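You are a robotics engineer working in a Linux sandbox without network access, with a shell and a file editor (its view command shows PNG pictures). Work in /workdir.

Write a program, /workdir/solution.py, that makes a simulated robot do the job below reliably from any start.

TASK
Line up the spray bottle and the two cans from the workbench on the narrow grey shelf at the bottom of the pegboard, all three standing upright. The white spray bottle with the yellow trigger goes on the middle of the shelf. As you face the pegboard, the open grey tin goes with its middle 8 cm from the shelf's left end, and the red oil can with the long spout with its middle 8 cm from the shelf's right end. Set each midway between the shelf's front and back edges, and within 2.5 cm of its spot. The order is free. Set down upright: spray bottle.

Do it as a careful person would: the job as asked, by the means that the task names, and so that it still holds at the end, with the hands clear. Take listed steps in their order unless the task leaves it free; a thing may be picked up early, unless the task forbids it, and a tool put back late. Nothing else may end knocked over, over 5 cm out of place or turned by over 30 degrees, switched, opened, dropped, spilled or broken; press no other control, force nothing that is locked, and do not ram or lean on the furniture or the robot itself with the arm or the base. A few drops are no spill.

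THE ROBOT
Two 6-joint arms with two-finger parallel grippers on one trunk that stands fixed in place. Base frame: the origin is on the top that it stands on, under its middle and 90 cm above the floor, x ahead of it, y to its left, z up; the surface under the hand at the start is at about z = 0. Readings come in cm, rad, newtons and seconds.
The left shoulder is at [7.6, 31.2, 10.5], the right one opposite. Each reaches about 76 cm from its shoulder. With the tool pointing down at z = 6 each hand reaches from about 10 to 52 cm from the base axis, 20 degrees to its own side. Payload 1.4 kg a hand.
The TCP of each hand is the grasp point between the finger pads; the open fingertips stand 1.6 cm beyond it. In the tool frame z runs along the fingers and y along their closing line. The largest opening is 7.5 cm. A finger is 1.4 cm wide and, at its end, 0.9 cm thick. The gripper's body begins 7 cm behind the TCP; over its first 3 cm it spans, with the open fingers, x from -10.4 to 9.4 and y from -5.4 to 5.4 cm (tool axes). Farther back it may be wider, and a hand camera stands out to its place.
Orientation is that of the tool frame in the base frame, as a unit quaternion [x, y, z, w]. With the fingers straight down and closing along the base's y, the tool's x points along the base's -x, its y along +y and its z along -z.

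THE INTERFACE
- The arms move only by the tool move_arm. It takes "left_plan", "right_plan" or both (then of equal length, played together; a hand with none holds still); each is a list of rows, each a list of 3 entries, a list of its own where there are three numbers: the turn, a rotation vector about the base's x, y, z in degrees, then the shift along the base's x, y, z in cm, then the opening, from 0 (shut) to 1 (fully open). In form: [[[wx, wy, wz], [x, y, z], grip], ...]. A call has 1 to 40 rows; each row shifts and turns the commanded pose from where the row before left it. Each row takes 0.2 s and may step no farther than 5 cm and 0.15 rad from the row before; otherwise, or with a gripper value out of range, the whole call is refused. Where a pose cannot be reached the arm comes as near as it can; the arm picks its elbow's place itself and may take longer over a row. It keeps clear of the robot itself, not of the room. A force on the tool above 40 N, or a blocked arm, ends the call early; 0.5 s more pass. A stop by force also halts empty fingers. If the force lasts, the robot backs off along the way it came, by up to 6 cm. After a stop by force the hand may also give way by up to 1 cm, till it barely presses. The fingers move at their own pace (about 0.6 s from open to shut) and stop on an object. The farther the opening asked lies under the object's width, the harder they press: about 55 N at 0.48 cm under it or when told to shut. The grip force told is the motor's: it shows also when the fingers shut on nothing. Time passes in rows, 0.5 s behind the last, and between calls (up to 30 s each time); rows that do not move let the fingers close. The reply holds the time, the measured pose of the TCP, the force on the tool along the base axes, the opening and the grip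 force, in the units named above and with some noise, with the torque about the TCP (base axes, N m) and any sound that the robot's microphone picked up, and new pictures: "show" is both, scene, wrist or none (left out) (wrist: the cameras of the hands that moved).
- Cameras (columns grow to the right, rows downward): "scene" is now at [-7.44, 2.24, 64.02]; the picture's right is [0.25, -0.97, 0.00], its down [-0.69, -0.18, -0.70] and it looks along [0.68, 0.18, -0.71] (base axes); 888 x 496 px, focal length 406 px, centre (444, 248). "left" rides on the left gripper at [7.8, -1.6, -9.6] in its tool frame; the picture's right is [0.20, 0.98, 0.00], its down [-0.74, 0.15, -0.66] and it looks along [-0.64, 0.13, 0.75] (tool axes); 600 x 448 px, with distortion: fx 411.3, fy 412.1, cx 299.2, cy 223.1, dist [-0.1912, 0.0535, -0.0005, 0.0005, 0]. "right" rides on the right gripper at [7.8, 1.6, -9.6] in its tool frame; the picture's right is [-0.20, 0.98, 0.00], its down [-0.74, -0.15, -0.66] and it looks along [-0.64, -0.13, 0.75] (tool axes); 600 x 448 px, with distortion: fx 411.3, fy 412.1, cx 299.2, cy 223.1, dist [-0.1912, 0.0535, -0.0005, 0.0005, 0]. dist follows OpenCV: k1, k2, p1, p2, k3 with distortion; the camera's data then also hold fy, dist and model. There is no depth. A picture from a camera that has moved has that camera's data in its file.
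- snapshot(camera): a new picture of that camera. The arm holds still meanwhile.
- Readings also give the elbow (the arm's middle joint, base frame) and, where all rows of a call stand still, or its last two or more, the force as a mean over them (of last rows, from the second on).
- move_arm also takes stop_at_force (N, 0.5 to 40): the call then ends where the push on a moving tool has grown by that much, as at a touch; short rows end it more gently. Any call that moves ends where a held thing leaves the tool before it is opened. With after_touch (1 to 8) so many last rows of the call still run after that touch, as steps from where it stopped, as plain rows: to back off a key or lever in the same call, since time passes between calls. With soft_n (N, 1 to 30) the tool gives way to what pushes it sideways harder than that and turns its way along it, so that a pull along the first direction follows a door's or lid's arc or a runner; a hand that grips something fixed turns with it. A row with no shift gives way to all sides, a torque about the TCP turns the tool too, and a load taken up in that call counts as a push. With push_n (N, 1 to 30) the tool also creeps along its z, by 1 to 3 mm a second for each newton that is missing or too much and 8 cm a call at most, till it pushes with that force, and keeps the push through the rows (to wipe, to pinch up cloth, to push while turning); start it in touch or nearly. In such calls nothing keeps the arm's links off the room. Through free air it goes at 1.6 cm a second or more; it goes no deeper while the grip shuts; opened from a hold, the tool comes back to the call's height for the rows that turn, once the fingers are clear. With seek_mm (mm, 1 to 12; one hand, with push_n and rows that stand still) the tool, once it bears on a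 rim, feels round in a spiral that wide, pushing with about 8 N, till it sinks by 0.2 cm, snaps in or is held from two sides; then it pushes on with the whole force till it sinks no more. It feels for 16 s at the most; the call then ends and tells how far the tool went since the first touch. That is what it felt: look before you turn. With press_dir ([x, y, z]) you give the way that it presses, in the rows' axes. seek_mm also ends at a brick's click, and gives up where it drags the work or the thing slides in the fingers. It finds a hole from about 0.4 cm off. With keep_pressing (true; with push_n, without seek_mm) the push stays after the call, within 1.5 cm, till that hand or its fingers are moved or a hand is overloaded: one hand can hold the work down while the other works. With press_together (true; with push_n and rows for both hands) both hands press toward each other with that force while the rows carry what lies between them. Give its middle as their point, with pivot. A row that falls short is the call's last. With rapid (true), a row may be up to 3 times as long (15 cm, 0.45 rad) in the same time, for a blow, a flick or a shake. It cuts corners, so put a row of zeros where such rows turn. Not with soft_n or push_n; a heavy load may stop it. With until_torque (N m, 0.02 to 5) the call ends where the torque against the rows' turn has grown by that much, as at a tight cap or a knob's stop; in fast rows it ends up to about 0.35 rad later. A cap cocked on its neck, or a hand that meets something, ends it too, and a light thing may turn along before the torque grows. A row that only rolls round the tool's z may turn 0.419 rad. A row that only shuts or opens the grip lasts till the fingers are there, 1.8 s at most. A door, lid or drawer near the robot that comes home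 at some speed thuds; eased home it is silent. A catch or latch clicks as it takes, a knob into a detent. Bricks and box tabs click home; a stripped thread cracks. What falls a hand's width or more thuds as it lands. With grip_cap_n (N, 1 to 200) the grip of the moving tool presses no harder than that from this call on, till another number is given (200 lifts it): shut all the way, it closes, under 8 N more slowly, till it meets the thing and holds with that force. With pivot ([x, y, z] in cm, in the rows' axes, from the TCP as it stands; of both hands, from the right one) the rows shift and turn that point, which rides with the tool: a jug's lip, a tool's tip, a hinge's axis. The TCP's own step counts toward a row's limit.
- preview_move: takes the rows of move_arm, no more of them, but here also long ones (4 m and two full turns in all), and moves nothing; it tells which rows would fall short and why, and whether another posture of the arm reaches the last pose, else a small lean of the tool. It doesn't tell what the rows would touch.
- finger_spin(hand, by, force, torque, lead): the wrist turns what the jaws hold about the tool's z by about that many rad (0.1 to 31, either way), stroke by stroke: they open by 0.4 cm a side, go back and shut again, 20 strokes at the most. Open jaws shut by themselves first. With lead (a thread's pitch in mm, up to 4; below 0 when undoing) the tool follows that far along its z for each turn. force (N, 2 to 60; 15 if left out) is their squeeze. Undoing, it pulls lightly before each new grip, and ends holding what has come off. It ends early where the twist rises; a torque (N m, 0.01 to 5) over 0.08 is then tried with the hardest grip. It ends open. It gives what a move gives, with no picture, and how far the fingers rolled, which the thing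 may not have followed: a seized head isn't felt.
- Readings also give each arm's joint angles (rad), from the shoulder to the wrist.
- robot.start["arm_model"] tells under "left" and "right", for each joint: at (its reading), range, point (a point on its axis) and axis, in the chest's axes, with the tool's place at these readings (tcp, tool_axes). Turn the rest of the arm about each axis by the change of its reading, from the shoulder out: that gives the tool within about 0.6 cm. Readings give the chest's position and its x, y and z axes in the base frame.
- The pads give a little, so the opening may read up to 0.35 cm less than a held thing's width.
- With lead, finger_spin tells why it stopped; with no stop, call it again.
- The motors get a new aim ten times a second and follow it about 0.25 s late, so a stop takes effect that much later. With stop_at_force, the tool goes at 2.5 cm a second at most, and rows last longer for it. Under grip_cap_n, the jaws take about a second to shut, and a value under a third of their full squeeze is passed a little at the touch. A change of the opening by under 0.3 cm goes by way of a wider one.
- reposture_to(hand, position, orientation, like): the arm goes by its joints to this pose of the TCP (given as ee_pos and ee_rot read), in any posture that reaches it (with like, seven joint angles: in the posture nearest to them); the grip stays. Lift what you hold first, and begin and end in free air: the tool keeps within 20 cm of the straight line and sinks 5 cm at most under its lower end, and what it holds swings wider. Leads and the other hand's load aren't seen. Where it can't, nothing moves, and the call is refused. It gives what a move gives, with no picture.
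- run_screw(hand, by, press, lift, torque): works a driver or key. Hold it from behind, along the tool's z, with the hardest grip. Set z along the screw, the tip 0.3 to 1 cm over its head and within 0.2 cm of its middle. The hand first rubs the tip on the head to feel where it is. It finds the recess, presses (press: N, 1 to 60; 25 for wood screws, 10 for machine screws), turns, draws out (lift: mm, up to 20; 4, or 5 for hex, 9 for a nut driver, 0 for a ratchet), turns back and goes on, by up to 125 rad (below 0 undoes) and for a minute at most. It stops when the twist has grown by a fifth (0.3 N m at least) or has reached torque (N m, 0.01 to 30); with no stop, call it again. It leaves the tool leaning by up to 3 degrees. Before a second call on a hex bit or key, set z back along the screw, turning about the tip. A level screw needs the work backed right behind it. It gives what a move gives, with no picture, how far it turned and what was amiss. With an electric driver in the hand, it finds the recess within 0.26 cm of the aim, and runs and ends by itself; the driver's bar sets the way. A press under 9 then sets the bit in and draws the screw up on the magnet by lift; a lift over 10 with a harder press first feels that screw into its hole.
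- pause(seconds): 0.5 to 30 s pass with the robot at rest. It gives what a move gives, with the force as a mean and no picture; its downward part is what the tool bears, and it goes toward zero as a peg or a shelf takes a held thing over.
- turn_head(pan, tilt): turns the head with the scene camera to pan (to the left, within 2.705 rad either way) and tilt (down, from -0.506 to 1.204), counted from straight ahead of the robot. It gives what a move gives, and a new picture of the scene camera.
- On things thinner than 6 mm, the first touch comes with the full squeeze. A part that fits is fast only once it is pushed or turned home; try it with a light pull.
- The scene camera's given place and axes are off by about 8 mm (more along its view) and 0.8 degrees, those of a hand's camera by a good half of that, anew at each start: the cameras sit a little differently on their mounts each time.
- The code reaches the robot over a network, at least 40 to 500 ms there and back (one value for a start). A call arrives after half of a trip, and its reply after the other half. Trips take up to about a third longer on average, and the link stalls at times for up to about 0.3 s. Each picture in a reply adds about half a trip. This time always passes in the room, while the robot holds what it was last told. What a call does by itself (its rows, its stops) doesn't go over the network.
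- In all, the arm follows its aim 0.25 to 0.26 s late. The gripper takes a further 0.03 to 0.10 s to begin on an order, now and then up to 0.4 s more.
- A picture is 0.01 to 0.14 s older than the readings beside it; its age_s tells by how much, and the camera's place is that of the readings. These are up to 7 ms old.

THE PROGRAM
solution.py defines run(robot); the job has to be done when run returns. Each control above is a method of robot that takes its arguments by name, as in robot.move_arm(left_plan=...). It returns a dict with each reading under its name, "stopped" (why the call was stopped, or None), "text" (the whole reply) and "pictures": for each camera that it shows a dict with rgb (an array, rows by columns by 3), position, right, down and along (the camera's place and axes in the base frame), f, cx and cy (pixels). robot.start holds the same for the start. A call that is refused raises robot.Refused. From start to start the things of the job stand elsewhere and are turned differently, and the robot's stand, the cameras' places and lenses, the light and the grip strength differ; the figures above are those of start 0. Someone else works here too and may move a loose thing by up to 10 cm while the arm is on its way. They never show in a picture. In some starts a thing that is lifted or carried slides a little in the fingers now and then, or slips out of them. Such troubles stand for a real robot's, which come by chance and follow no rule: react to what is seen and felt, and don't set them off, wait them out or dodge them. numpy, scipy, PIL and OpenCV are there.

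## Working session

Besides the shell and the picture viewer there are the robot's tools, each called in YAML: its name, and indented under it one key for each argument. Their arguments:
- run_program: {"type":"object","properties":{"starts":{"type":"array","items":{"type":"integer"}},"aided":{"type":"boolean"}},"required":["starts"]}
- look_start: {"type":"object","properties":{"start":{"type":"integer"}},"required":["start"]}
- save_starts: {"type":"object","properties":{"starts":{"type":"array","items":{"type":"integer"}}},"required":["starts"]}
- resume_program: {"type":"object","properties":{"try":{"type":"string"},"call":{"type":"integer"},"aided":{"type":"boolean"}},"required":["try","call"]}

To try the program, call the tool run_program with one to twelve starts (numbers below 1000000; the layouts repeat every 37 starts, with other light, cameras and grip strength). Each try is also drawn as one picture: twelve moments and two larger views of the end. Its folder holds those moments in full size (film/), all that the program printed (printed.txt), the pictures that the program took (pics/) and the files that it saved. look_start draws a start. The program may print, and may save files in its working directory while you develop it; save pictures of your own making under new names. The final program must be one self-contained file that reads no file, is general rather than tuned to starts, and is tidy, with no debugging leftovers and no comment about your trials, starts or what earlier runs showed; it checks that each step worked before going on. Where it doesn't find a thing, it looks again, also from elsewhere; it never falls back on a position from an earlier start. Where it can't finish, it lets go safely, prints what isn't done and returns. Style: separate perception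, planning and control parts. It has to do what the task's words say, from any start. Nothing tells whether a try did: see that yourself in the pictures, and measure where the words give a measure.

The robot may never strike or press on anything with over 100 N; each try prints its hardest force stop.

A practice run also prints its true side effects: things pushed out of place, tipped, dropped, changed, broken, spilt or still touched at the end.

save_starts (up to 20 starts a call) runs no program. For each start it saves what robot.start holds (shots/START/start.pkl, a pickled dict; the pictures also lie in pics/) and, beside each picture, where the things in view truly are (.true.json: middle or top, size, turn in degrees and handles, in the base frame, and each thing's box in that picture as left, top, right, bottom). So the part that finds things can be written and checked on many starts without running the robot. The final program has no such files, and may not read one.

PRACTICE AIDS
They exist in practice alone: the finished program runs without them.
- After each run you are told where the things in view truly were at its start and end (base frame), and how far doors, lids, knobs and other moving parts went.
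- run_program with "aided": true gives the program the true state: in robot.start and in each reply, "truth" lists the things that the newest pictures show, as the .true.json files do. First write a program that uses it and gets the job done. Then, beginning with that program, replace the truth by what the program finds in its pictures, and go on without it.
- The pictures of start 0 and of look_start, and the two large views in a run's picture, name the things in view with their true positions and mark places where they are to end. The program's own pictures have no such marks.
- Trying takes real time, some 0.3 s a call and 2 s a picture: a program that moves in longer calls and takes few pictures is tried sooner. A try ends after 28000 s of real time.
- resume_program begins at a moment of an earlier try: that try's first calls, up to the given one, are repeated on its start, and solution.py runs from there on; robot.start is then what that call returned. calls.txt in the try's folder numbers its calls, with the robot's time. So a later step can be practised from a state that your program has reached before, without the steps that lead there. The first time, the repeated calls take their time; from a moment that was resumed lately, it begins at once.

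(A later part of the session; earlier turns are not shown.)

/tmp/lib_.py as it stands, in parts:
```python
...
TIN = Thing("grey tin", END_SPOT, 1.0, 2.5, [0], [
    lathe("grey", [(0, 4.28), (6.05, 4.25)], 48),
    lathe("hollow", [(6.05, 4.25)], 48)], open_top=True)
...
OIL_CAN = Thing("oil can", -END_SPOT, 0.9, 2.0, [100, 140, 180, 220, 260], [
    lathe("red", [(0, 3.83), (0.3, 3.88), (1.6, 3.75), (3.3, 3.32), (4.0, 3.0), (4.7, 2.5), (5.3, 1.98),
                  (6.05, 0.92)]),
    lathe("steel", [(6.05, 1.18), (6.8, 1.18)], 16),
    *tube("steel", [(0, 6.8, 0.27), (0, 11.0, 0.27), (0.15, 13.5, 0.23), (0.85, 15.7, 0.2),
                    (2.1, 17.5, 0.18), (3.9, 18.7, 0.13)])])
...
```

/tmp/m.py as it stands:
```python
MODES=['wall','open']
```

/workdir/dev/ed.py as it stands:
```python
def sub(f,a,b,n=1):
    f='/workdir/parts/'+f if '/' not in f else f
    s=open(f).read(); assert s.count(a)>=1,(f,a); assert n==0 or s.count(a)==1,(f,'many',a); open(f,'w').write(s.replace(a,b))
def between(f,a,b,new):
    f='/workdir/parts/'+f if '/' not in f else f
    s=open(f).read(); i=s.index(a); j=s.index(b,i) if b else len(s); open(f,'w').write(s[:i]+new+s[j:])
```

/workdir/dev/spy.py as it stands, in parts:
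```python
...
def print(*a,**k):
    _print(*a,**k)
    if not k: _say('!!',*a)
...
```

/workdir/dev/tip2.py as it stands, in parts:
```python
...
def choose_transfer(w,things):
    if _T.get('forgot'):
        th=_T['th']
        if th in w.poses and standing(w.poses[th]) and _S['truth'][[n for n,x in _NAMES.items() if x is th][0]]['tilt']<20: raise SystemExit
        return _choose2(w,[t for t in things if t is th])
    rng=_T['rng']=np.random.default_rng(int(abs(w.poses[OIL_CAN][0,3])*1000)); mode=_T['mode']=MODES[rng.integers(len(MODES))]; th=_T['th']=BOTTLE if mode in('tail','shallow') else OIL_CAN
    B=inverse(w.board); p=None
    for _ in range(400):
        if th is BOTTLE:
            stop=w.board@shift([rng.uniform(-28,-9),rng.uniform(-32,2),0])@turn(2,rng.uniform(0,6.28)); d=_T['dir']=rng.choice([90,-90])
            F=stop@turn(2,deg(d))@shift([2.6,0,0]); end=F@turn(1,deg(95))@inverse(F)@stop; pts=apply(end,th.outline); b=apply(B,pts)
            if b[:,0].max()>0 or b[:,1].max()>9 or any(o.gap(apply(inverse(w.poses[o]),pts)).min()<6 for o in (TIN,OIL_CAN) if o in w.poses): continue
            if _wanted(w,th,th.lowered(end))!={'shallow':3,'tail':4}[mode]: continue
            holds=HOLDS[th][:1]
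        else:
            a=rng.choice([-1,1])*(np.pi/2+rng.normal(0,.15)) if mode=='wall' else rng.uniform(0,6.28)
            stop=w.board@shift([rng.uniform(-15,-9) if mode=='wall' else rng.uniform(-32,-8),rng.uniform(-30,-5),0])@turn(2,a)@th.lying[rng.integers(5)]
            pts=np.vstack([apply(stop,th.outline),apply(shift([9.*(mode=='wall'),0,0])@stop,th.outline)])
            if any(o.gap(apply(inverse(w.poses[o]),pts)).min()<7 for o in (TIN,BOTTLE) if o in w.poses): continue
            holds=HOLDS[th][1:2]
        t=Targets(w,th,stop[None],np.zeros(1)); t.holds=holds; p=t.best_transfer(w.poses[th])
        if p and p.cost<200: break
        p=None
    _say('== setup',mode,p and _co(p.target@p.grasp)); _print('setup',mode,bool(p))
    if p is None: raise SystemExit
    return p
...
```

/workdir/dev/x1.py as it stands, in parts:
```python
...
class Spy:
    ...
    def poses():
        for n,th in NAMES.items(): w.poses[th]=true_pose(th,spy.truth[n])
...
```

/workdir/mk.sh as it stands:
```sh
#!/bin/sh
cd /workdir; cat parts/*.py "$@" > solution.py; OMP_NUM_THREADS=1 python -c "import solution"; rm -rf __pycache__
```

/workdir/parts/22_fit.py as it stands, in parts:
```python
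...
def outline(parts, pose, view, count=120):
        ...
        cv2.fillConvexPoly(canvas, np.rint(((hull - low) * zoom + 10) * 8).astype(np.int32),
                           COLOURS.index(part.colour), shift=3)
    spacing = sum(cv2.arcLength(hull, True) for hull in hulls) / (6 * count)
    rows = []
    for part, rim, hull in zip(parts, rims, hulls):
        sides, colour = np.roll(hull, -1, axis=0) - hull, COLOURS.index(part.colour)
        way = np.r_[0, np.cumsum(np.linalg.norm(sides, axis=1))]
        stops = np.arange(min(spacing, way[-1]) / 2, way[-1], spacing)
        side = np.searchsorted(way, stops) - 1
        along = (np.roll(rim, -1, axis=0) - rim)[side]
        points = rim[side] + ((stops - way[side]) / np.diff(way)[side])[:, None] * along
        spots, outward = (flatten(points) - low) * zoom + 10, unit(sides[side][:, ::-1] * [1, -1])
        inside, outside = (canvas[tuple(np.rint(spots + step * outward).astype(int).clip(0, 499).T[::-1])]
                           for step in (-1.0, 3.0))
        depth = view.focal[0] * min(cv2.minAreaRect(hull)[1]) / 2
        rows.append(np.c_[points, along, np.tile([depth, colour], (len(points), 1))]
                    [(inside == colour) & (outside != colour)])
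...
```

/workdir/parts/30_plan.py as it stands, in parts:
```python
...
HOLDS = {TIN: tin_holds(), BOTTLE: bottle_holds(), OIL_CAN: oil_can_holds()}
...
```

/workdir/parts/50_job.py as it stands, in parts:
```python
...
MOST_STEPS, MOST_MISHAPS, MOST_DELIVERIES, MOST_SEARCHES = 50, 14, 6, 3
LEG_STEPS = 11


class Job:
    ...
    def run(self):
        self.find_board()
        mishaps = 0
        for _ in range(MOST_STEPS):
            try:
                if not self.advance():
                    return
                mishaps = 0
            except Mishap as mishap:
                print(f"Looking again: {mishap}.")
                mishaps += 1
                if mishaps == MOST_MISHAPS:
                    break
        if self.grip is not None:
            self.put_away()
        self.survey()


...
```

```bash
cd /workdir && cut -c1-190 runs/045_start12/log.txt | grep -v hand_gauge | sed -n 1,400p | grep -E "==|!!|sight|search" | head -70; echo; grep -E "==|!!|sight_held" runs/045_start2/log.txt | cut -c1-190 | head -40
```

```text
      search gre q0.91 s1.00 err [0.15 0.07 0.02] tilt 0.0/0 yaw -86 true [44.1, 41.2, 3.0] 0.8s
      search spr q0.82 s1.00 err [ 0.25  0.15 -0.06] tilt 0.0/0 yaw -0 true [44.8, 29.9, 11.2] 5.4s
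      search oil q0.80 s1.00 err [ 0.01  0.03 -0.05] tilt 0.0/0 yaw -1 true [38.1, 14.9, 9.4] 1.7s
== setup open [ 34.4  12.1   2.7  79.7 -19.4 116.9]
      sight oil q0.79 s0.46 err [-0.04  0.05 -0.07] tilt 0.0/0 yaw -1 true [38.1, 14.9, 9.4] 0.2s
      sight oil q0.81 s0.47 err [-0.04  0.03 -0.07] tilt 0.0/0 yaw -1 true [38.1, 14.9, 9.4] 0.3s
      sight oil q0.72 s0.48 err [-0.04  0.02 -0.08] tilt 0.1/0 yaw -1 true [38.1, 14.9, 9.4] 0.2s
      sight_held oil q0.80 s0.37 err [ 0.01  0.06 -0.12] tilt 0.5/0 yaw -2 true [38.1, 14.9, 9.5] ng1 grip [ 0.  -0.1 -0.1  0.2 -0.4  0.3] 0.4s
      sight_held oil q0.80 s0.42 err [ 0.05  0.14 -0.06] tilt 0.8/1 yaw -2 true [38.0, 14.9, 11.7] ng2 grip [ 0.  -0.1 -0.1  0.2 -0.4  0.3] 0.8s
      sight_held oil q0.86 s0.57 err [-0.05  0.08 -0.08] tilt 17.2/17 yaw -2 true [38.4, 15.1, 16.1] ng2 grip [ 0.  -0.1 -0.1  0.2 -0.4  0.3] 0.9s
      sight_held oil q0.85 s0.37 err [-0.09  0.02 -0.18] tilt 43.0/43 yaw -3 true [38.4, 15.2, 15.0] ng1 grip [ 0.  -0.1 -0.1  0.2 -0.4  0.3] 0.5s
      sight_held oil q0.82 s0.37 err [-0.07 -0.09 -0.13] tilt 71.5/71 yaw -2 true [35.8, 16.5, 13.8] ng1 grip [ 0.  -0.1 -0.1  0.2 -0.4  0.3] 0.5s
      sight_held oil q0.71 s0.37 err [-0.06 -0.12 -0.17] tilt 92.6/92 yaw 0 true [33.0, 14.7, 10.3] ng1 grip [ 0.  -0.1 -0.1  0.2 -0.4  0.3] 0.5s
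      sight_held oil q0.66 s0.37 err [-0.23 -0.32 -0.11] tilt 97.7/97 yaw 0 true [35.5, 12.5, 3.0] ng1 grip [ 0.  -0.1 -0.1  0.2 -0.4  0.3] 0.6s
      sight_held oil q0.63 s0.37 err [-0.19 -0.29 -0.22] tilt 98.3/98 yaw 1 true [35.5, 12.3, 2.7] ng1 grip [ 0.  -0.1 -0.1  0.2 -0.4  0.3] 0.5s
      search oil q0.91 s1.00 err [-0.03 -0.11  0.01] tilt 103.1/102 yaw 32 true [35.2, 12.5, 1.8] 21.2s
== transfer oil can cost 179 [  34.5   12.5    2.8 -114.1   -7.1   40.8] -> [  32.     5.5    8.4 -150.     0.   144. ]
      sight oil q0.70 s0.57 err [ 0.05 -0.05  0.01] tilt 102.6/102 yaw 32 true [35.2, 12.5, 1.8] 0.2s
      sight oil q0.58 s0.57 err [ 0.    0.16 -0.03] tilt 102.6/102 yaw 32 true [35.2, 12.5, 1.8] 0.2s
      sight oil q0.43 s0.68 err [ 0.03  0.08 -0.11] tilt 102.9/102 yaw 26 true [35.2, 12.5, 1.8] 0.3s
      sight_held oil q0.41 s0.71 err [ 0.07  0.13 -0.08] tilt 102.7/102 yaw 25 true [35.1, 12.5, 1.8] ng1 grip [ 0.1 -0.  -0.1  0.4  0.1 -2.1] 0.3s
      sight_held oil q0.42 s0.71 err [-0.01  0.02 -0.12] tilt 102.6/102 yaw 25 true [35.3, 12.6, 2.1] ng1 grip [ 0.1 -0.  -0.1  0.4  0.1 -2.1] 0.5s
      sight_held oil q0.41 s0.71 err [ 0.09 -0.22  0.04] tilt 85.5/85 yaw -15 true [29.1, 9.9, 4.7] ng1 grip [ 0.1 -0.  -0.1  0.4  0.1 -2.1] 0.4s
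      sight_held oil q0.52 s0.67 err [ 0.11 -0.27 -0.18] tilt 57.5/57 yaw -21 true [32.8, 8.8, 8.6] ng1 grip [ 0.2 -0.2  0.   1.5  0.6 -2.3] 0.3s
      sight_held oil q0.50 s0.67 err [ 0.08 -0.19 -0.16] tilt 28.8/28 yaw -14 true [34.0, 6.5, 10.3] ng1 grip [ 0.2 -0.2  0.   1.5  0.6 -2.3] 0.3s
      sight_held oil q0.59 s0.70 err [ 0.04 -0.21 -0.12] tilt 1.8/1 yaw -13 true [33.3, 5.2, 11.5] ng1 grip [ 0.3 -0.2  0.1  1.4  0.6 -2.4] 0.4s
      sight_held oil q0.58 s0.70 err [ 0.08 -0.25 -0.19] tilt 0.2/1 yaw -12 true [33.1, 5.3, 10.3] ng1 grip [ 0.3 -0.2  0.1  1.4  0.6 -2.4] 0.4s
      sight_held oil q0.59 s0.70 err [ 0.12 -0.15 -0.06] tilt 0.9/0 yaw -14 true [33.2, 5.3, 9.4] ng1 grip [ 0.3 -0.2  0.2  1.7  2.4 -2.6] 0.5s

== setup open [ 50.5  -1.1   2.7 -46.3  14.5  39.5]
      sight_held oil q0.49 s0.65 err [-0.29  0.14  0.07] tilt 1.0/0 yaw -19 true [48.1, 11.7, 9.5] ng1 grip [-0.   0.1 -0.   0.1 -0.1 -0.8] 0.5s
      sight_held oil q0.48 s0.65 err [-0.23  0.22  0.19] tilt 1.0/0 yaw -19 true [48.0, 11.7, 9.9] ng1 grip [-0.   0.1 -0.   0.1 -0.1 -0.8] 0.4s
      sight_held oil q0.48 s0.64 err [ 0.04 -0.09  0.25] tilt 12.6/12 yaw -19 true [42.2, 8.2, 13.7] ng1 grip [-0.  -0.1 -0.1  0.2 -3.1 -1. ] 0.5s
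      sight_held oil q0.63 s0.41 err [ 1.03  0.78 -0.19] tilt 27.0/20 yaw -19 true [35.9, 2.5, 14.6] ng1 grip [  0.3  -0.1  -0.   -5.  -21.   -1.1] 0.4s
!! Looking again: the oil can has slid in the fingers.
      sight_held oil q0.75 s0.47 err [0.22 0.21 0.2 ] tilt 20.4/20 yaw -18 true [35.9, 2.5, 14.6] ng1 grip [ -0.6   0.2   0.   -7.7 -27.6  -1.2] 0.5s
      sight_held oil q0.81 s0.46 err [0.05 0.03 0.22] tilt 6.8/8 yaw -15 true [37.2, 8.5, 13.3] ng1 grip [ -0.4   0.    1.2  -6.8 -26.4  -1.3] 0.5s
      sight_held oil q0.77 s0.46 err [-0.01  0.07  0.21] tilt 2.0/3 yaw -15 true [40.3, 10.9, 10.3] ng1 grip [ -0.4   0.    1.2  -6.8 -26.4  -1.3] 0.5s
      sight_held oil q0.75 s0.46 err [-0.03 -0.06  0.28] tilt 0.3/1 yaw -16 true [40.3, 11.0, 11.4] ng1 grip [ -0.4   0.    1.2  -6.8 -26.4  -1.3] 0.4s
      sight_held oil q0.74 s0.46 err [-0.13 -0.09  0.21] tilt 0.1/1 yaw -16 true [40.4, 11.0, 10.2] ng1 grip [ -0.4   0.    1.2  -6.8 -26.4  -1.3] 0.5s
      sight_held oil q0.68 s0.46 err [0.04 0.07 0.04] tilt 1.1/0 yaw -16 true [40.3, 11.0, 9.5] ng1 grip [ -0.4   0.    1.2  -6.8 -26.4  -1.3] 0.5s
```

```bash
cd /workdir && cat > /tmp/e.py <<'E'
import sys; sys.path.insert(0,'/workdir/dev')
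from ed import *
sub('/workdir/dev/tip2.py',"int(abs(w.poses[OIL_CAN][0,3])*1000)","int(abs(w.poses.get(TIN,np.eye(4))[0,3])*1000)")
sub('/workdir/dev/tip2.py',"holds=HOLDS[th][1:2]","holds=HOLDS[th][1:2] if _<200 else HOLDS[th][:1]")
E
python /tmp/e.py; ./mk.sh dev/spy.py /tmp/m.py dev/tip2.py
```

```text
(no output)
```

run_program:
  starts: [12,30,3]
  aided: true

```text
start 12: the program ran to its end; ended at 300 s after 124 calls; force stops 0; side effects: none; picture: runs/046_start12/film.png
truly, at the start (base frame, cm): degreaser spray bottle middle [44.8, 29.9, 11.2], turned 0.0 degrees; pegboard shelf top [52.7, 37.0, 25.8], turned -90.0 degrees; nut tin middle [44.1, 41.2, 3.0], turned 86.0 degrees; oil can middle [38.1, 14.9, 9.4], turned -107.0 degrees; bench scale tare button middle [38.7, -35.5, 1.9], slid to -0.0 (shut 0.0, open 0.2); bench scale middle [47.3, -30.0, 0.9], turned -90.0 degrees; clogged sanding disc middle [30.0, -14.5, 0.1], turned -60.0 degrees; ink pad lid middle [36.6, -48.9, 0.2], turned to 180.0 degrees (shut 0.0, open 180.0); ink pad middle [36.6, -56.0, 0.7], turned 0.0 degrees; degreaser spray bottle trigger middle [41.7, 29.9, 18.0], turned to -0.0 degrees (shut 0.0, open 20.0); measuring jug middle [47.8, -69.0, 7.3], turned -120.0 degrees
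truly, at the end (base frame, cm): degreaser spray bottle middle [44.8, 29.9, 11.2], turned 0.0 degrees; pegboard shelf top [52.7, 37.0, 25.8], turned -90.0 degrees; nut tin middle [44.1, 41.2, 3.0], turned 86.0 degrees; oil can middle [44.1, 16.9, 9.4], turned -116.0 degrees; bench scale tare button middle [38.7, -35.5, 1.9], slid to -0.0 (shut 0.0, open 0.2); bench scale middle [47.3, -30.0, 0.9], turned -90.0 degrees; socket switch middle [58.4, -35.5, 18.7], turned to -7.0 degrees (shut -7.0, open 7.0); clogged sanding disc middle [30.0, -14.5, 0.1], turned -60.0 degrees; ink pad lid middle [36.6, -48.9, 0.2], turned to 180.0 degrees (shut 0.0, open 180.0); degreaser spray bottle trigger middle [41.7, 29.9, 18.0], turned to -0.0 degrees (shut 0.0, open 20.0); ink pad middle [36.6, -56.0, 0.7], turned 0.0 degrees; measuring jug middle [47.8, -69.0, 7.3], turned -120.0 degrees; blue backing pad middle [47.3, -27.0, 55.0], turned 30.0 degrees
truly, parts that move: bench scale tare button slides from 0 (shut) to 2 (open) mm: -0 at the start, -0 to -0 on the way, -0 at the end; ink pad lid turns from 0 (shut) to 180 (open) degrees: 180 at the start, 180 to 180 on the way, 180 at the end; degreaser spray bottle trigger turns from 0 (shut) to 20 (open) degrees: -0 at the start, -0 to -0 on the way, -0 at the end; socket switch turns from -7 (shut) to 7 (open) degrees: -7 at the start, -7 to -7 on the way, -7 at the end; second socket switch turns from -7 (shut) to 7 (open) degrees: 7 at the start, 7 to 7 on the way, 7 at the end
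setup wall True

start 30: the program ran to its end; ended at 12 s after 7 calls; force stops 0; side effects: none; picture: runs/046_start30/film.png
truly, at the start (base frame, cm): degreaser spray bottle middle [28.5, 18.5, 11.2], turned 0.0 degrees; pegboard shelf top [47.7, 32.0, 25.8], turned -90.0 degrees; nut tin middle [34.4, 36.6, 3.0], turned -98.0 degrees; oil can middle [42.6, -1.3, 9.4], turned 165.0 degrees; bench scale middle [42.3, -35.0, 0.9], turned -90.0 degrees; clogged sanding disc middle [25.0, -19.5, 0.1], turned -60.0 degrees; bench scale tare button middle [33.7, -40.5, 1.9], slid to -0.0 (shut 0.0, open 0.2); degreaser spray bottle trigger middle [25.4, 18.5, 18.0], turned to -0.0 degrees (shut 0.0, open 20.0); blue backing pad middle [42.3, -32.0, 55.0], turned 30.0 degrees
truly, at the end (base frame, cm): degreaser spray bottle middle [28.5, 18.5, 11.2], turned 0.0 degrees; pegboard shelf top [47.7, 32.0, 25.8], turned -90.0 degrees; nut tin middle [34.4, 36.6, 3.0], turned -98.0 degrees; oil can middle [42.6, -1.3, 9.4], turned 165.0 degrees; bench scale middle [42.3, -35.0, 0.9], turned -90.0 degrees; clogged sanding disc middle [25.0, -19.5, 0.1], turned -60.0 degrees; bench scale tare button middle [33.7, -40.5, 1.9], slid to -0.0 (shut 0.0, open 0.2); degreaser spray bottle trigger middle [25.4, 18.5, 18.0], turned to -0.0 degrees (shut 0.0, open 20.0); blue backing pad middle [42.3, -32.0, 55.0], turned 30.0 degrees; masking tape middle [50.2, 63.8, 61.8], turned 79.0 degrees
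truly, parts that move: bench scale tare button slides from 0 (shut) to 2 (open) mm: -0 at the start, -0 to -0 on the way, -0 at the end; degreaser spray bottle trigger turns from 0 (shut) to 20 (open) degrees: -0 at the start, -0 to -0 on the way, -0 at the end
setup wall False

start 3: the program crashed; ended at 84 s after 34 calls; force stops 0; side effects: oil can tipped; oil can is still touched; picture: runs/046_start3/film.png
truly, at the start (base frame, cm): degreaser spray bottle middle [22.6, 15.9, 11.2], turned 0.0 degrees; pegboard shelf top [47.7, 22.0, 25.8], turned -90.0 degrees; nut tin middle [48.3, 23.4, 3.0], turned 178.0 degrees; oil can middle [36.3, -8.9, 9.4], turned -92.0 degrees; clogged sanding disc middle [25.0, -29.5, 0.1], turned -60.0 degrees; bench scale middle [42.3, -45.0, 0.9], turned -90.0 degrees; bench scale tare button middle [33.7, -50.5, 1.9], slid to -0.0 (shut 0.0, open 0.2); degreaser spray bottle trigger middle [19.5, 15.9, 18.0], turned to -0.0 degrees (shut 0.0, open 20.0)
truly, at the end (base frame, cm): degreaser spray bottle middle [22.6, 15.9, 11.2], turned 0.0 degrees; pegboard shelf top [47.7, 22.0, 25.8], turned -90.0 degrees; nut tin middle [48.3, 23.4, 3.0], turned 178.0 degrees; oil can middle [25.4, -8.5, 14.6], turned -87.0 degrees; clogged sanding disc middle [25.0, -29.5, 0.1], turned -60.0 degrees; bench scale middle [42.3, -45.0, 0.9], turned -90.0 degrees; bench scale tare button middle [33.7, -50.5, 1.9], slid to -0.0 (shut 0.0, open 0.2); degreaser spray bottle trigger middle [19.5, 15.9, 18.0], turned to -0.0 degrees (shut 0.0, open 20.0)
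truly, parts that move: bench scale tare button slides from 0 (shut) to 2 (open) mm: -0 at the start, -0 to -0 on the way, -0 at the end; degreaser spray bottle trigger turns from 0 (shut) to 20 (open) degrees: -0 at the start, -0 to -0 on the way, -0 at the end
setup open True
Traceback (most recent call last):
  File "solution.py", line 2160, in run
    try: _run2(robot)
         ~~~~~^^^^^^^
  File "solution.py", line 2101, in run
    try: _run(_Spy(robot))
         ~~~~^^^^^^^^^^^^^
  File "solution.py", line 2027, in run
    job.run()
    ~~~~~~~^^
  File "solution.py", line 2011, in run
    if not self.advance():
           ~~~~~~~~~~~~^^
  File "solution.py", line 2003, in advance
    self.deliver()
    ~~~~~~~~~~~~^^
  File "solution.py", line 1921, in deliver
    self.travel(standing_off(world, rest) @ self.grip)
    ~~~~~~~~~~~^^^^^^^^^^^^^^^^^^^^^^^^^^^^^^^^^^^^^^^
  File "solution.py", line 1879, in travel
    self.watch()
    ~~~~~~~~~~^^
  File "solution.py", line 1830, in watch
    self.check_things(gauges[1])
    ~~~~~~~~~~~~~~~~~^^^^^^^^^^^
  File "solution.py", line 1785, in check_things
    self.world.update([gauge], before)
    ~~~~~~~~~~~~~~~~~^^^^^^^^^^^^^^^^^
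  File "solution.py", line 1089, in update
    fit = self.search(thing, gauges, thorough)
  File "solution.py", line 2074, in new
    t0=time.time(); r=old(self,*a,**k); s=show(self,a,r)
                      ~~~^^^^^^^^^^^^^
  File "solution.py", line 1076, in search
    for fit in self.fits(thing, gauges, thorough):
               ~~~~~~~~~^^^^^^^^^^^^^^^^^^^^^^^^^
  File "solution.py", line 1069, in fits
    yield self.search_standing(thing, gauges, self.poses[thing])
          ~~~~~~~~~~~~~~~~~~~~^^^^^^^^^^^^^^^^^^^^^^^^^^^^^^^^^^
  File "solution.py", line 1051, in search_standing
    fits += [self.fit_resting(thing, guess, gauges, 0.7) for gauge in gauges if len(places)
             ~~~~~~~~~~~~~~~~^^^^^^^^^^^^^^^^^^^^^^^^^^^
  File "solution.py", line 2074, in new
    t0=time.time(); r=old(self,*a,**k); s=show(self,a,r)
                      ~~~^^^^^^^^^^^^^
  File "solution.py", line 1034, in fit_resting
    return fit_shape(thing.parts, guess, self.gauges_for(thing, guess, gauges), spread, anchor)
  File "solution.py", line 804, in fit_shape
    shape = outline(parts, posed(mean), gauge.view, 70)
  File "solution.py", line 693, in outline
    along = (np.roll(rim, -1, axis=0) - rim)[side]
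            ~~~~~~~~~~~~~~~~~~~~~~~~~~~~~~~~^^^^^^
IndexError: index 34 is out of bounds for axis 0 with size 34
```

```bash
cd /workdir && grep -E "==|!!|sight|search" runs/046_start12/log.txt | cut -c1-170 | tail -22; cat parts/20_see.py
```

```text
      sight_held oil q0.86 s0.49 err [ 0.05  0.19 -0.18] tilt 14.8/15 yaw 3 true [39.3, 11.4, 15.8] ng2 grip [ 0.1 -0.1 -0.   0.1 -0.2 -0.1] 0.8s
      sight_held oil q0.84 s0.37 err [ 0.2   0.22 -0.12] tilt 30.9/31 yaw 2 true [43.2, 6.1, 16.8] ng1 grip [ 0.1 -0.1 -0.   0.1 -0.2 -0.1] 0.3s
      sight_held oil q0.81 s0.37 err [ 0.22  0.16 -0.06] tilt 51.3/51 yaw 1 true [46.6, 3.2, 14.8] ng1 grip [ 0.1 -0.1 -0.   0.1 -0.2 -0.1] 0.4s
      sight_held oil q0.76 s0.37 err [ 0.12 -0.05 -0.02] tilt 72.9/73 yaw 0 true [45.8, 6.0, 10.6] ng1 grip [ 0.1 -0.1 -0.   0.1 -0.2 -0.1] 0.3s
      sight_held oil q0.68 s0.37 err [ 0.14 -0.09  0.  ] tilt 89.7/89 yaw -1 true [46.1, 8.6, 7.7] ng1 grip [ 0.1 -0.1 -0.   0.1 -0.2 -0.1] 0.3s
      sight_held oil q0.54 s0.37 err [ 0.05 -0.2   0.03] tilt 99.5/99 yaw -1 true [46.7, 8.8, 2.5] ng1 grip [ 0.1 -0.1 -0.   0.1 -0.2 -0.1] 0.3s
      sight_held oil q0.54 s0.37 err [ 0.19 -0.11  0.04] tilt 100.3/100 yaw -1 true [46.6, 8.9, 2.2] ng1 grip [ 0.1 -0.1 -0.   0.1 -0.2 -0.1] 0.3s
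      search oil q0.91 s1.00 err [0.06 0.13 0.14] tilt 103.3/103 yaw -0 true [51.0, 9.2, 1.7] 17.8s
== transfer oil can cost 104 [  50.9   10.9    2.8 -122.8    3.6  115.3] -> [ 42.4  18.1   8.4 -15.    0.   12. ]
      sight oil q0.66 s0.60 err [ 0.03 -0.22 -0.  ] tilt 104.0/103 yaw 1 true [51.0, 9.2, 1.7] 0.2s
      sight oil q0.59 s0.56 err [ 0.04 -0.26  0.06] tilt 104.4/103 yaw 1 true [51.0, 9.2, 1.7] 0.2s
      sight oil q0.60 s0.47 err [-0.14 -0.37  0.23] tilt 102.9/103 yaw -0 true [51.0, 9.2, 1.7] 0.2s
      sight oil q0.63 s0.47 err [-0.11 -0.26  0.43] tilt 102.3/103 yaw -0 true [51.0, 9.2, 1.7] 0.3s
      sight_held oil q0.48 s0.35 err [-0.09 -0.26  0.52] tilt 102.2/103 yaw -0 true [51.0, 9.2, 1.7] ng1 grip [-0.1  0.2  0.2 -0.8 -0.5 -0.1] 0.4s
      sight_held oil q0.52 s0.35 err [-0.1  -0.21  0.6 ] tilt 102.5/104 yaw -0 true [50.9, 9.2, 1.6] ng1 grip [-0.1  0.2  0.2 -0.8 -0.5 -0.1] 0.4s
      sight_held oil q0.62 s0.35 err [-0.08 -0.03  0.56] tilt 81.7/85 yaw 0 true [42.5, 8.4, 4.7] ng1 grip [-0.1  0.2  0.2 -0.8 -0.5 -0.1] 0.4s
      sight_held oil q0.65 s0.35 err [-0.07  0.05  0.49] tilt 71.1/75 yaw -1 true [35.1, 11.0, 6.2] ng1 grip [-0.1  0.2  0.2 -0.8 -0.5 -0.1] 0.5s
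      sight_held oil q0.70 s0.35 err [-0.26  0.07  0.41] tilt 49.7/54 yaw -2 true [35.3, 13.8, 8.7] ng1 grip [-0.1  0.2  0.2 -0.8 -0.5 -0.1] 0.4s
      sight_held oil q0.80 s0.36 err [-0.5   0.13  0.42] tilt 29.8/35 yaw -6 true [40.9, 13.9, 10.0] ng1 grip [-0.2  0.4  0.1  5.2  0.5  0. ] 0.5s
      sight_held oil q0.82 s0.83 err [-0.58  0.16 -0.11] tilt 6.6/11 yaw -6 true [44.1, 17.0, 10.0] ng2 grip [-0.2  0.4  0.1  5.2  0.5  0. ] 0.5s
      sight_held oil q0.83 s0.84 err [-0.66  0.14 -0.09] tilt 6.2/11 yaw -5 true [45.3, 16.7, 10.6] ng2 grip [-0.2  0.4  0.1  5.2  0.5  0. ] 0.5s
      sight_held oil q0.83 s0.85 err [-0.59  0.21 -0.12] tilt 4.5/9 yaw -6 true [45.4, 16.6, 9.9] ng2 grip [-0.2  0.4  0.1  5.2  0.5  0. ] 0.5s


# =============================================================================
# Perception
# =============================================================================

DIRECTIONS = unit(np.array([d for d in itertools.product((-1, 0, 1), repeat=3) if any(d)], float))


def camera_pose(picture):
    axes = np.array([picture["right"], picture["down"], picture["along"]], float).T
    return rigid(Rotation.from_matrix(axes), picture["position"])


def sample(image, pixels):
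    """Interpolated values of an image at an array of pixels."""
    flat = pixels.reshape(-1, 2).astype(np.float32)
    padded = np.resize(flat, (len(flat) // 1024 + 1, 1024, 2))
    values = cv2.remap(image, padded, None, cv2.INTER_LINEAR, borderMode=cv2.BORDER_REPLICATE)
    return values.reshape((-1,) + image.shape[2:])[:len(flat)].reshape(pixels.shape[:-1] + image.shape[2:])


class View:
    """A picture with the pose of its camera and a mask of what the robot leaves free."""

    def __init__(self, picture, pose):
        self.pose = pose
        self.rgb = np.asarray(picture["rgb"], np.float32)
        self.focal = np.array([picture["f"], picture.get("fy", picture["f"])], float)
        self.centre = np.array([picture["cx"], picture["cy"]], float)
        self.distortion = np.array(picture.get("dist", [0] * 5), float)
        self.free = np.zeros(self.rgb.shape[:2], np.float32)
        self.free[2:-2, 2:-2] = 1
        self.shade = np.log(cv2.GaussianBlur(self.rgb.mean(2), (0, 0), 0.7) + 8)

    def project(self, points, pose=None):
        local = apply(inverse(self.pose if pose is None else pose), points)
        depth = np.maximum(local[..., 2], 0.2 * np.hypot(local[..., 0], local[..., 1]) + 1e-6)
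        x, y = local[..., 0] / depth, local[..., 1] / depth
        if self.distortion.any():
            k1, k2, p1, p2, k3 = self.distortion
            r2 = x * x + y * y
            gain = 1 + r2 * (k1 + r2 * (k2 + r2 * k3)) + 2 * p1 * y + 2 * p2 * x
            x, y = x * gain + p2 * r2, y * gain + p1 * r2
        return np.stack([x, y], -1) * self.focal + self.centre

    def rays(self, pixels):
        """Directions through the pixels, in the camera's frame."""
        flat = cv2.undistortPointsIter(((pixels - self.centre) / self.focal).reshape(-1, 1, 2), np.eye(3),
                                       self.distortion, None, None, (cv2.TERM_CRITERIA_COUNT, 20, 0))
        return np.c_[flat[:, 0], np.ones(len(flat))]

    def hide(self, centres, radii):
        """Take the hull of some spheres out of the free mask."""
        points = (centres[:, None] + np.reshape(radii, (-1, 1, 1)) * DIRECTIONS).reshape(-1, 3)
        local = apply(inverse(self.pose), points)
        pixels = self.project(points[local[:, 2] > 0.45 * np.hypot(local[:, 0], local[:, 1])])
        if len(pixels):
            cv2.fillConvexPoly(self.free, cv2.convexHull(np.rint(pixels).astype(np.int32)), 0)

    def without(self, hulls, margin):
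        """A copy of the view that is blind behind the hulls of some sets of points."""
        view = copy.copy(self)
        view.free = self.free.copy()
        for points in hulls:
            view.hide(points, margin)
        return view

    def shows(self, pixels):
        return sample(self.free, pixels) > 0.99


# ---- The pegboard's holes ------------------------------------------------------

def on_board(flat):
    return np.insert(np.asarray(flat, float), 0, 0, axis=-1)


def hit_board(rays, camera):
    """Where rays of a camera, posed in the board frame, meet the board's face."""
    rays = rays @ camera[:3, :3].T
    return camera[1:3, 3] - rays[:, 1:] * camera[0, 3] / rays[:, :1]


def find_holes(view, camera, half_width):
    """Pixels and places of the dark dots on the picture, flattened onto the board's face."""
    cell = 1 / 6
    places = np.stack(np.meshgrid(np.arange(-half_width, half_width, cell), np.arange(10, 82, cell)), -1)
    pixels = view.project(on_board(places), camera)
    shade = sample(view.shade, pixels)
    smooth = cv2.GaussianBlur(shade, (0, 0), 1.5)
    darkest = (smooth == cv2.erode(smooth, np.ones((7, 7)))) & view.shows(pixels)
    rows, columns = np.nonzero(darkest[7:-7, 7:-7])
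    rows, columns = rows[:, None] + 7, columns[:, None] + 7
    angles = np.linspace(0, 2 * np.pi, 12, endpoint=False)
    around = (rows + np.rint(6.5 * np.sin(angles)).astype(int),
              columns + np.rint(6.5 * np.cos(angles)).astype(int))
    ring = smooth[around]
    dot = ((ring.min(1) - smooth[rows, columns][:, 0] > 0.04) & (np.ptp(ring, axis=1) < 0.2)
           & view.shows(pixels[around]).all(1))
    down, across = np.mgrid[-4:5, -4:5].reshape(2, -1)
    patch = rows[dot] + down, columns[dot] + across
    weights = np.clip(np.median(ring[dot], axis=1, keepdims=True) - shade[patch] - 0.02, 1e-6, None)
    return (weights[..., None] * places[patch]).sum(1) / weights.sum(1, keepdims=True)


def number_holes(places):
    """The largest patch of dots that lie a pitch apart: their indices, and columns and rows."""
    tree, links = cKDTree(places), [[] for _ in places]
    for step in np.eye(2, dtype=int):
        misses, others = tree.query(places + HOLE_PITCH * step)
        for k in np.flatnonzero(misses < 0.7):
            links[k].append((others[k], step))
            links[others[k]].append((k, -step))
    left, best = set(range(len(places))), {}
    while len(left) > len(best):
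        queue = [left.pop()]
        patch = {queue[0]: np.zeros(2, int)}
        for k in queue:
            for other, step in links[k]:
                if other not in patch:
                    patch[other] = patch[k] + step
                    queue.append(other)
        left -= set(patch)
        best = max(best, patch, key=len)
    return list(best), np.array(list(best.values()))


def hole_place(columns, rows):
    return FIRST_HOLE + HOLE_PITCH * np.stack([columns, rows], -1)


def probe_holes(view, camera, columns, rows):
    """How clearly a dark dot shows at places of the grid, from 0 to 1, and whether they are in sight."""
    probes = np.array([[0, 0], [0.9, 0], [-0.9, 0], [0, 0.9], [0, -0.9]])
    pixels = view.project(on_board(hole_place(columns, rows)[..., None, :] + probes), camera)
    shade = sample(view.shade, pixels)
    depth = np.sort(shade[..., 1:] - shade[..., :1], axis=-1)[..., 1]
    return np.clip(depth / 0.12, 0, 1), view.shows(pixels).all(-1)


def edge_evidence(view, camera, offsets):
    """Log odds that the board's outline fits the picture if the camera is shifted by whole holes."""
    across, up = reach = np.abs(offsets).max(0)
    dots, seen = probe_holes(view, camera, *np.mgrid[-across:HOLE_COLUMNS + across, -up:HOLE_ROWS + up])
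    votes = seen * (3 * dots - 1.2)
    return np.array([votes[column:column + HOLE_COLUMNS, row:row + HOLE_ROWS].sum()
                     for column, row in reach - offsets])


def register(view, camera, doubt, clutter=()):
    """Correct a camera's pose in the board frame by the holes that it sees.

    Doubt is how far off it may be along the board, in y and z.  Holes that are
    missing behind the clutter's hulls do not count as the board's edge.  Gives
    the pose, its information matrix and the count of holes, or None if too few show.
    """
    places = find_holes(view, camera, 45 + 2 * doubt[0])
    if len(places) < 10:
        return None
    used, numbers = number_holes(places)
    if len(used) < 8 or np.ptp(numbers, axis=0).min() < 1:
        return None
    rays = view.rays(view.project(on_board(places), camera))
    numbers = numbers + np.rint(np.median((places[used] - FIRST_HOLE) / HOLE_PITCH - numbers, axis=0))
    step, leeway = np.zeros(6), np.array([10, 10, 10, 0.1, 0.1, 0.1])

    def misfit(step):
        misses = hit_board(rays[used], nudge(camera, step)) - FIRST_HOLE - HOLE_PITCH * numbers
        return np.r_[misses.ravel() / 0.07, step / leeway]

    for _ in range(3):
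        fit = least_squares(misfit, step, loss="soft_l1", x_scale=leeway)
        step = fit.x
        counted = (hit_board(rays, nudge(camera, step)) - FIRST_HOLE) / HOLE_PITCH
        used = np.flatnonzero(HOLE_PITCH * np.linalg.norm(counted - np.rint(counted), axis=1) < 0.3)
        numbers = np.rint(counted[used])
    if len(used) < max(8, 0.5 * len(places)):
        return None
    reach = np.ceil(3 * np.asarray(doubt) / HOLE_PITCH + np.abs(step[1:3]) / HOLE_PITCH).astype(int)
    offsets = np.mgrid[-reach[0]:reach[0] + 1, -reach[1]:reach[1] + 1].reshape(2, -1).T
    surprise = 0.5 * (((step[1:3] + HOLE_PITCH * offsets) / doubt) ** 2).sum(1)
    evidence = edge_evidence(view.without(clutter, 1.0), nudge(camera, step), offsets)
    step[1:3] += HOLE_PITCH * offsets[np.argmax(evidence - surprise)]
    return nudge(camera, step), fit.jac.T @ fit.jac, len(used)
```

```bash
cd /workdir && cat > /tmp/e.py <<'E'
import sys; sys.path.insert(0,'/workdir/dev')
from ed import *
sub('22_fit.py',"side = np.searchsorted(way, stops) - 1","side = np.searchsorted(way[1:-1], stops)")
sub('50_job.py','''LEG_STEPS = 11
''','''LEG_STEPS = 11
SETBACKS = Mishap, ValueError, IndexError   # a degenerate fit calls for a new picture too
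''')
sub('50_job.py','''            except Mishap as mishap:
                print(f"Looking again''','''            except SETBACKS as mishap:
                print(f"Looking again''')
sub('50_job.py','''    except Mishap as mishap:
        print(f"Stopped''','''    except SETBACKS as mishap:
        print(f"Stopped''')
E
python /tmp/e.py; cat dev/w.py | head -40; cat mk.sh
```

```text
import pickle,sys,time,json,glob
import numpy as np
src=''.join(open(f).read() for f in sorted(glob.glob('/workdir/parts/[123]*.py')))
import os
with open('/tmp/lib_%d'%os.getpid(),'w') as _f: _f.write(src)
os.replace('/tmp/lib_%d'%os.getpid(),'/tmp/lib_.py'); sys.path.insert(0,'/tmp'); sys.dont_write_bytecode=True
from lib_ import *
import lib_
NAMES={'nut tin':TIN,'degreaser spray bottle':BOTTLE,'oil can':OIL_CAN}
def truth(i):
    T={}
    for c in ['left','right','scene']:
        for t in json.load(open(f'/workdir/shots/{i}/pics/000_{c}.true.json'))['things']: T[t['name']]=t
    if 'pegboard shelf' not in T:
        s=T['bench scale']['centre']; T['pegboard shelf']={'top':[s[0]+5.4,s[1]+67,25.8]}
    return T
def true_pose(th,t):
    P=shift([t['centre'][0],t['centre'][1],t['foot_top_z'][0]])@turn(2,deg(t['yaw']))
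    return P@shift([0.8,0,0]) if th is BOTTLE else P
def start(i): return pickle.load(open(f'/workdir/shots/{i}/start.pkl','rb'))
class W: pass
def true_world(i):
    s=start(i); T=truth(i); w=W(); w.vain_grasps=[]; w.arm=Arm(s,'left'); r=Arm(s,'right')
    c,rad=r.spheres(r.read_joints(s),7.5); w.idle_spheres=np.c_[c,rad]
    t=T['pegboard shelf']['top']; w.board=shift([t[0]+5,t[1],0])
    w.poses={th:true_pose(th,T[n]) for n,th in NAMES.items()}
    return w,s
#!/bin/sh
cd /workdir; cat parts/*.py "$@" > solution.py; OMP_NUM_THREADS=1 python -c "import solution"; rm -rf __pycache__
```

```bash
cd /workdir && echo "MODES=['tail','shallow']" > /tmp/m.py; ./mk.sh dev/spy.py /tmp/m.py dev/tip2.py
```

```text
(no output)
```

run_program:
  starts: [12,2,3,5,7]
  aided: true

```text
start 12: the program ran to its end; ended at 17 s after 9 calls; force stops 0; side effects: none; picture: runs/047_start12/film.png
truly, at the start (base frame, cm): degreaser spray bottle middle [44.8, 29.9, 11.2], turned 0.0 degrees; pegboard shelf top [52.7, 37.0, 25.8], turned -90.0 degrees; nut tin middle [44.1, 41.2, 3.0], turned 86.0 degrees; oil can middle [38.1, 14.9, 9.4], turned -107.0 degrees; bench scale tare button middle [38.7, -35.5, 1.9], slid to -0.0 (shut 0.0, open 0.2); bench scale middle [47.3, -30.0, 0.9], turned -90.0 degrees; clogged sanding disc middle [30.0, -14.5, 0.1], turned -60.0 degrees; ink pad lid middle [36.6, -48.9, 0.2], turned to 180.0 degrees (shut 0.0, open 180.0); ink pad middle [36.6, -56.0, 0.7], turned 0.0 degrees; degreaser spray bottle trigger middle [41.7, 29.9, 18.0], turned to -0.0 degrees (shut 0.0, open 20.0); measuring jug middle [47.8, -69.0, 7.3], turned -120.0 degrees
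truly, at the end (base frame, cm): degreaser spray bottle middle [44.8, 29.9, 11.2], turned 0.0 degrees; pegboard shelf top [52.7, 37.0, 25.8], turned -90.0 degrees; nut tin middle [44.1, 41.2, 3.0], turned 86.0 degrees; oil can middle [38.1, 14.9, 9.4], turned -107.0 degrees; bench scale tare button middle [38.7, -35.5, 1.9], slid to -0.0 (shut 0.0, open 0.2); bench scale middle [47.3, -30.0, 0.9], turned -90.0 degrees; socket switch middle [58.4, -35.5, 18.7], turned to -7.0 degrees (shut -7.0, open 7.0); clogged sanding disc middle [30.0, -14.5, 0.1], turned -60.0 degrees; ink pad lid middle [36.6, -48.9, 0.2], turned to 180.0 degrees (shut 0.0, open 180.0); ink pad middle [36.6, -56.0, 0.7], turned 0.0 degrees; degreaser spray bottle trigger middle [41.7, 29.9, 18.0], turned to -0.0 degrees (shut 0.0, open 20.0); measuring jug middle [47.8, -69.0, 7.3], turned -120.0 degrees; blue backing pad middle [47.3, -27.0, 55.0], turned 30.0 degrees
truly, parts that move: bench scale tare button slides from 0 (shut) to 2 (open) mm: -0 at the start, -0 to -0 on the way, -0 at the end; ink pad lid turns from 0 (shut) to 180 (open) degrees: 180 at the start, 180 to 180 on the way, 180 at the end; degreaser spray bottle trigger turns from 0 (shut) to 20 (open) degrees: -0 at the start, -0 to -0 on the way, -0 at the end; socket switch turns from -7 (shut) to 7 (open) degrees: -7 at the start, -7 to -7 on the way, -7 at the end
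setup shallow False

start 2: the program ran to its end; ended at 13 s after 7 calls; force stops 0; side effects: none; picture: runs/047_start2/film.png
truly, at the start (base frame, cm): degreaser spray bottle middle [30.2, 19.8, 11.2], turned 0.0 degrees; pegboard shelf top [52.7, 27.0, 25.8], turned -90.0 degrees; nut tin middle [41.2, 31.4, 3.0], turned -81.0 degrees; oil can middle [48.0, 11.7, 9.4], turned -105.0 degrees; degreaser spray bottle trigger middle [27.1, 19.8, 18.0], turned to -0.0 degrees (shut 0.0, open 20.0); clogged sanding disc middle [30.0, -24.5, 0.1], turned -60.0 degrees; bench scale middle [47.3, -40.0, 0.9], turned -90.0 degrees; bench scale tare button middle [38.7, -45.5, 1.9], slid to -0.0 (shut 0.0, open 0.2); socket switch middle [58.4, -45.5, 18.7], turned to -7.0 degrees (shut -7.0, open 7.0); ink pad lid middle [36.6, -58.9, 0.2], turned to 180.0 degrees (shut 0.0, open 180.0); rubber stamp middle [26.8, -63.0, 3.9], turned -90.0 degrees; ink pad middle [36.6, -66.0, 0.7], turned 0.0 degrees; blue backing pad middle [47.3, -37.0, 55.0], turned 30.0 degrees
truly, at the end (base frame, cm): degreaser spray bottle middle [30.2, 19.8, 11.2], turned 0.0 degrees; pegboard shelf top [52.7, 27.0, 25.8], turned -90.0 degrees; nut tin middle [41.2, 31.4, 3.0], turned -81.0 degrees; oil can middle [48.0, 11.7, 9.4], turned -105.0 degrees; clogged sanding disc middle [30.0, -24.5, 0.1], turned -60.0 degrees; bench scale middle [47.3, -40.0, 0.9], turned -90.0 degrees; bench scale tare button middle [38.7, -45.5, 1.9], slid to -0.0 (shut 0.0, open 0.2); socket switch middle [58.4, -45.5, 18.7], turned to -7.0 degrees (shut -7.0, open 7.0); degreaser spray bottle trigger middle [27.1, 19.8, 18.0], turned to -0.0 degrees (shut 0.0, open 20.0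); masking tape middle [55.2, 58.8, 61.8], turned 79.0 degrees
truly, parts that move: degreaser spray bottle trigger turns from 0 (shut) to 20 (open) degrees: -0 at the start, -0 to -0 on the way, -0 at the end; bench scale tare button slides from 0 (shut) to 2 (open) mm: -0 at the start, -0 to -0 on the way, -0 at the end; socket switch turns from -7 (shut) to 7 (open) degrees: -7 at the start, -7 to -7 on the way, -7 at the end; ink pad lid turns from 0 (shut) to 180 (open) degrees: 180 at the start, 180 to 180 on the way, 180 at the end
setup shallow False

start 3: the program ran to its end; ended at 15 s after 7 calls; force stops 0; side effects: none; picture: runs/047_start3/film.png
truly, at the start (base frame, cm): degreaser spray bottle middle [22.6, 15.9, 11.2], turned 0.0 degrees; pegboard shelf top [47.7, 22.0, 25.8], turned -90.0 degrees; nut tin middle [48.3, 23.4, 3.0], turned 178.0 degrees; oil can middle [36.3, -8.9, 9.4], turned -92.0 degrees; clogged sanding disc middle [25.0, -29.5, 0.1], turned -60.0 degrees; bench scale middle [42.3, -45.0, 0.9], turned -90.0 degrees; bench scale tare button middle [33.7, -50.5, 1.9], slid to -0.0 (shut 0.0, open 0.2); degreaser spray bottle trigger middle [19.5, 15.9, 18.0], turned to -0.0 degrees (shut 0.0, open 20.0)
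truly, at the end (base frame, cm): degreaser spray bottle middle [22.6, 15.9, 11.2], turned 0.0 degrees; pegboard shelf top [47.7, 22.0, 25.8], turned -90.0 degrees; nut tin middle [48.3, 23.4, 3.0], turned 178.0 degrees; oil can middle [36.3, -8.9, 9.4], turned -92.0 degrees; clogged sanding disc middle [25.0, -29.5, 0.1], turned -60.0 degrees; bench scale middle [42.3, -45.0, 0.9], turned -90.0 degrees; bench scale tare button middle [33.7, -50.5, 1.9], slid to -0.0 (shut 0.0, open 0.2); degreaser spray bottle trigger middle [19.5, 15.9, 18.0], turned to -0.0 degrees (shut 0.0, open 20.0); masking tape middle [50.2, 53.8, 61.8], turned 79.0 degrees
truly, parts that move: bench scale tare button slides from 0 (shut) to 2 (open) mm: -0 at the start, -0 to -0 on the way, -0 at the end; degreaser spray bottle trigger turns from 0 (shut) to 20 (open) degrees: -0 at the start, -0 to -0 on the way, -0 at the end
setup tail False

start 5: the program ran to its end; ended at 14 s after 7 calls; force stops 0; side effects: none; picture: runs/047_start5/film.png
truly, at the start (base frame, cm): degreaser spray bottle middle [50.5, 12.5, 11.2], turned 0.0 degrees; pegboard shelf top [52.7, 22.0, 25.8], turned -90.0 degrees; nut tin middle [36.0, 28.8, 3.0], turned 85.0 degrees; oil can middle [51.6, 1.0, 9.4], turned 17.0 degrees; clogged sanding disc middle [30.0, -29.5, 0.1], turned -60.0 degrees; bench scale middle [47.3, -45.0, 0.9], turned -90.0 degrees; degreaser spray bottle trigger middle [47.4, 12.5, 18.0], turned to -0.0 degrees (shut 0.0, open 20.0); ink pad lid middle [36.6, -63.9, 0.2], turned to 180.0 degrees (shut 0.0, open 180.0); blue backing pad middle [47.3, -42.0, 55.0], turned 30.0 degrees; ink pad middle [36.6, -71.0, 0.7], turned 0.0 degrees
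truly, at the end (base frame, cm): degreaser spray bottle middle [50.5, 12.5, 11.2], turned 0.0 degrees; pegboard shelf top [52.7, 22.0, 25.8], turned -90.0 degrees; nut tin middle [36.0, 28.8, 3.0], turned 85.0 degrees; oil can middle [51.6, 1.0, 9.4], turned 17.0 degrees; clogged sanding disc middle [30.0, -29.5, 0.1], turned -60.0 degrees; bench scale middle [47.3, -45.0, 0.9], turned -90.0 degrees; masking tape middle [55.2, 53.8, 61.8], turned 79.0 degrees; degreaser spray bottle trigger middle [47.4, 12.5, 18.0], turned to -0.0 degrees (shut 0.0, open 20.0)
truly, parts that move: degreaser spray bottle trigger turns from 0 (shut) to 20 (open) degrees: -0 at the start, -0 to -0 on the way, -0 at the end; ink pad lid turns from 0 (shut) to 180 (open) degrees: 180 at the start, 180 to 180 on the way, 180 at the end
setup tail False

start 7: the program ran to its end; ended at 13 s after 7 calls; force stops 0; side effects: none; picture: runs/047_start7/film.png
truly, at the start (base frame, cm): degreaser spray bottle middle [30.7, 21.0, 11.2], turned 1.0 degrees; nut tin middle [31.2, 44.8, 3.0], turned 98.0 degrees; oil can middle [42.7, 18.5, 9.4], turned 99.0 degrees; degreaser spray bottle trigger middle [27.7, 20.9, 18.0], turned to -0.0 degrees (shut 0.0, open 20.0); bench scale tare button middle [38.7, -35.5, 1.9], slid to -0.0 (shut 0.0, open 0.2); bench scale middle [47.3, -30.0, 0.9], turned -90.0 degrees; clogged sanding disc middle [30.0, -14.5, 0.1], turned -60.0 degrees; ink pad lid middle [36.6, -48.9, 0.2], turned to 180.0 degrees (shut 0.0, open 180.0); ink pad middle [36.6, -56.0, 0.7], turned 0.0 degrees; measuring jug middle [47.8, -69.0, 7.3], turned -120.0 degrees; blue backing pad middle [47.3, -27.0, 55.0], turned 30.0 degrees
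truly, at the end (base frame, cm): degreaser spray bottle middle [30.7, 21.0, 11.2], turned 1.0 degrees; pegboard shelf top [52.7, 37.0, 25.8], turned -90.0 degrees; nut tin middle [31.2, 44.8, 3.0], turned 98.0 degrees; oil can middle [42.7, 18.5, 9.4], turned 99.0 degrees; bench scale tare button middle [38.7, -35.5, 1.9], slid to -0.0 (shut 0.0, open 0.2); bench scale middle [47.3, -30.0, 0.9], turned -90.0 degrees; clogged sanding disc middle [30.0, -14.5, 0.1], turned -60.0 degrees; ink pad lid middle [36.6, -48.9, 0.2], turned to 180.0 degrees (shut 0.0, open 180.0); ink pad middle [36.6, -56.0, 0.7], turned 0.0 degrees; degreaser spray bottle trigger middle [27.7, 20.9, 18.0], turned to -0.0 degrees (shut 0.0, open 20.0); measuring jug middle [47.8, -69.0, 7.3], turned -120.0 degrees; blue backing pad middle [47.3, -27.0, 55.0], turned 30.0 degrees
truly, parts that move: degreaser spray bottle trigger turns from 0 (shut) to 20 (open) degrees: -0 at the start, -0 to -0 on the way, -0 at the end; bench scale tare button slides from 0 (shut) to 2 (open) mm: -0 at the start, -0 to -0 on the way, -0 at the end; ink pad lid turns from 0 (shut) to 180 (open) degrees: 180 at the start, 180 to 180 on the way, 180 at the end
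setup shallow False
```

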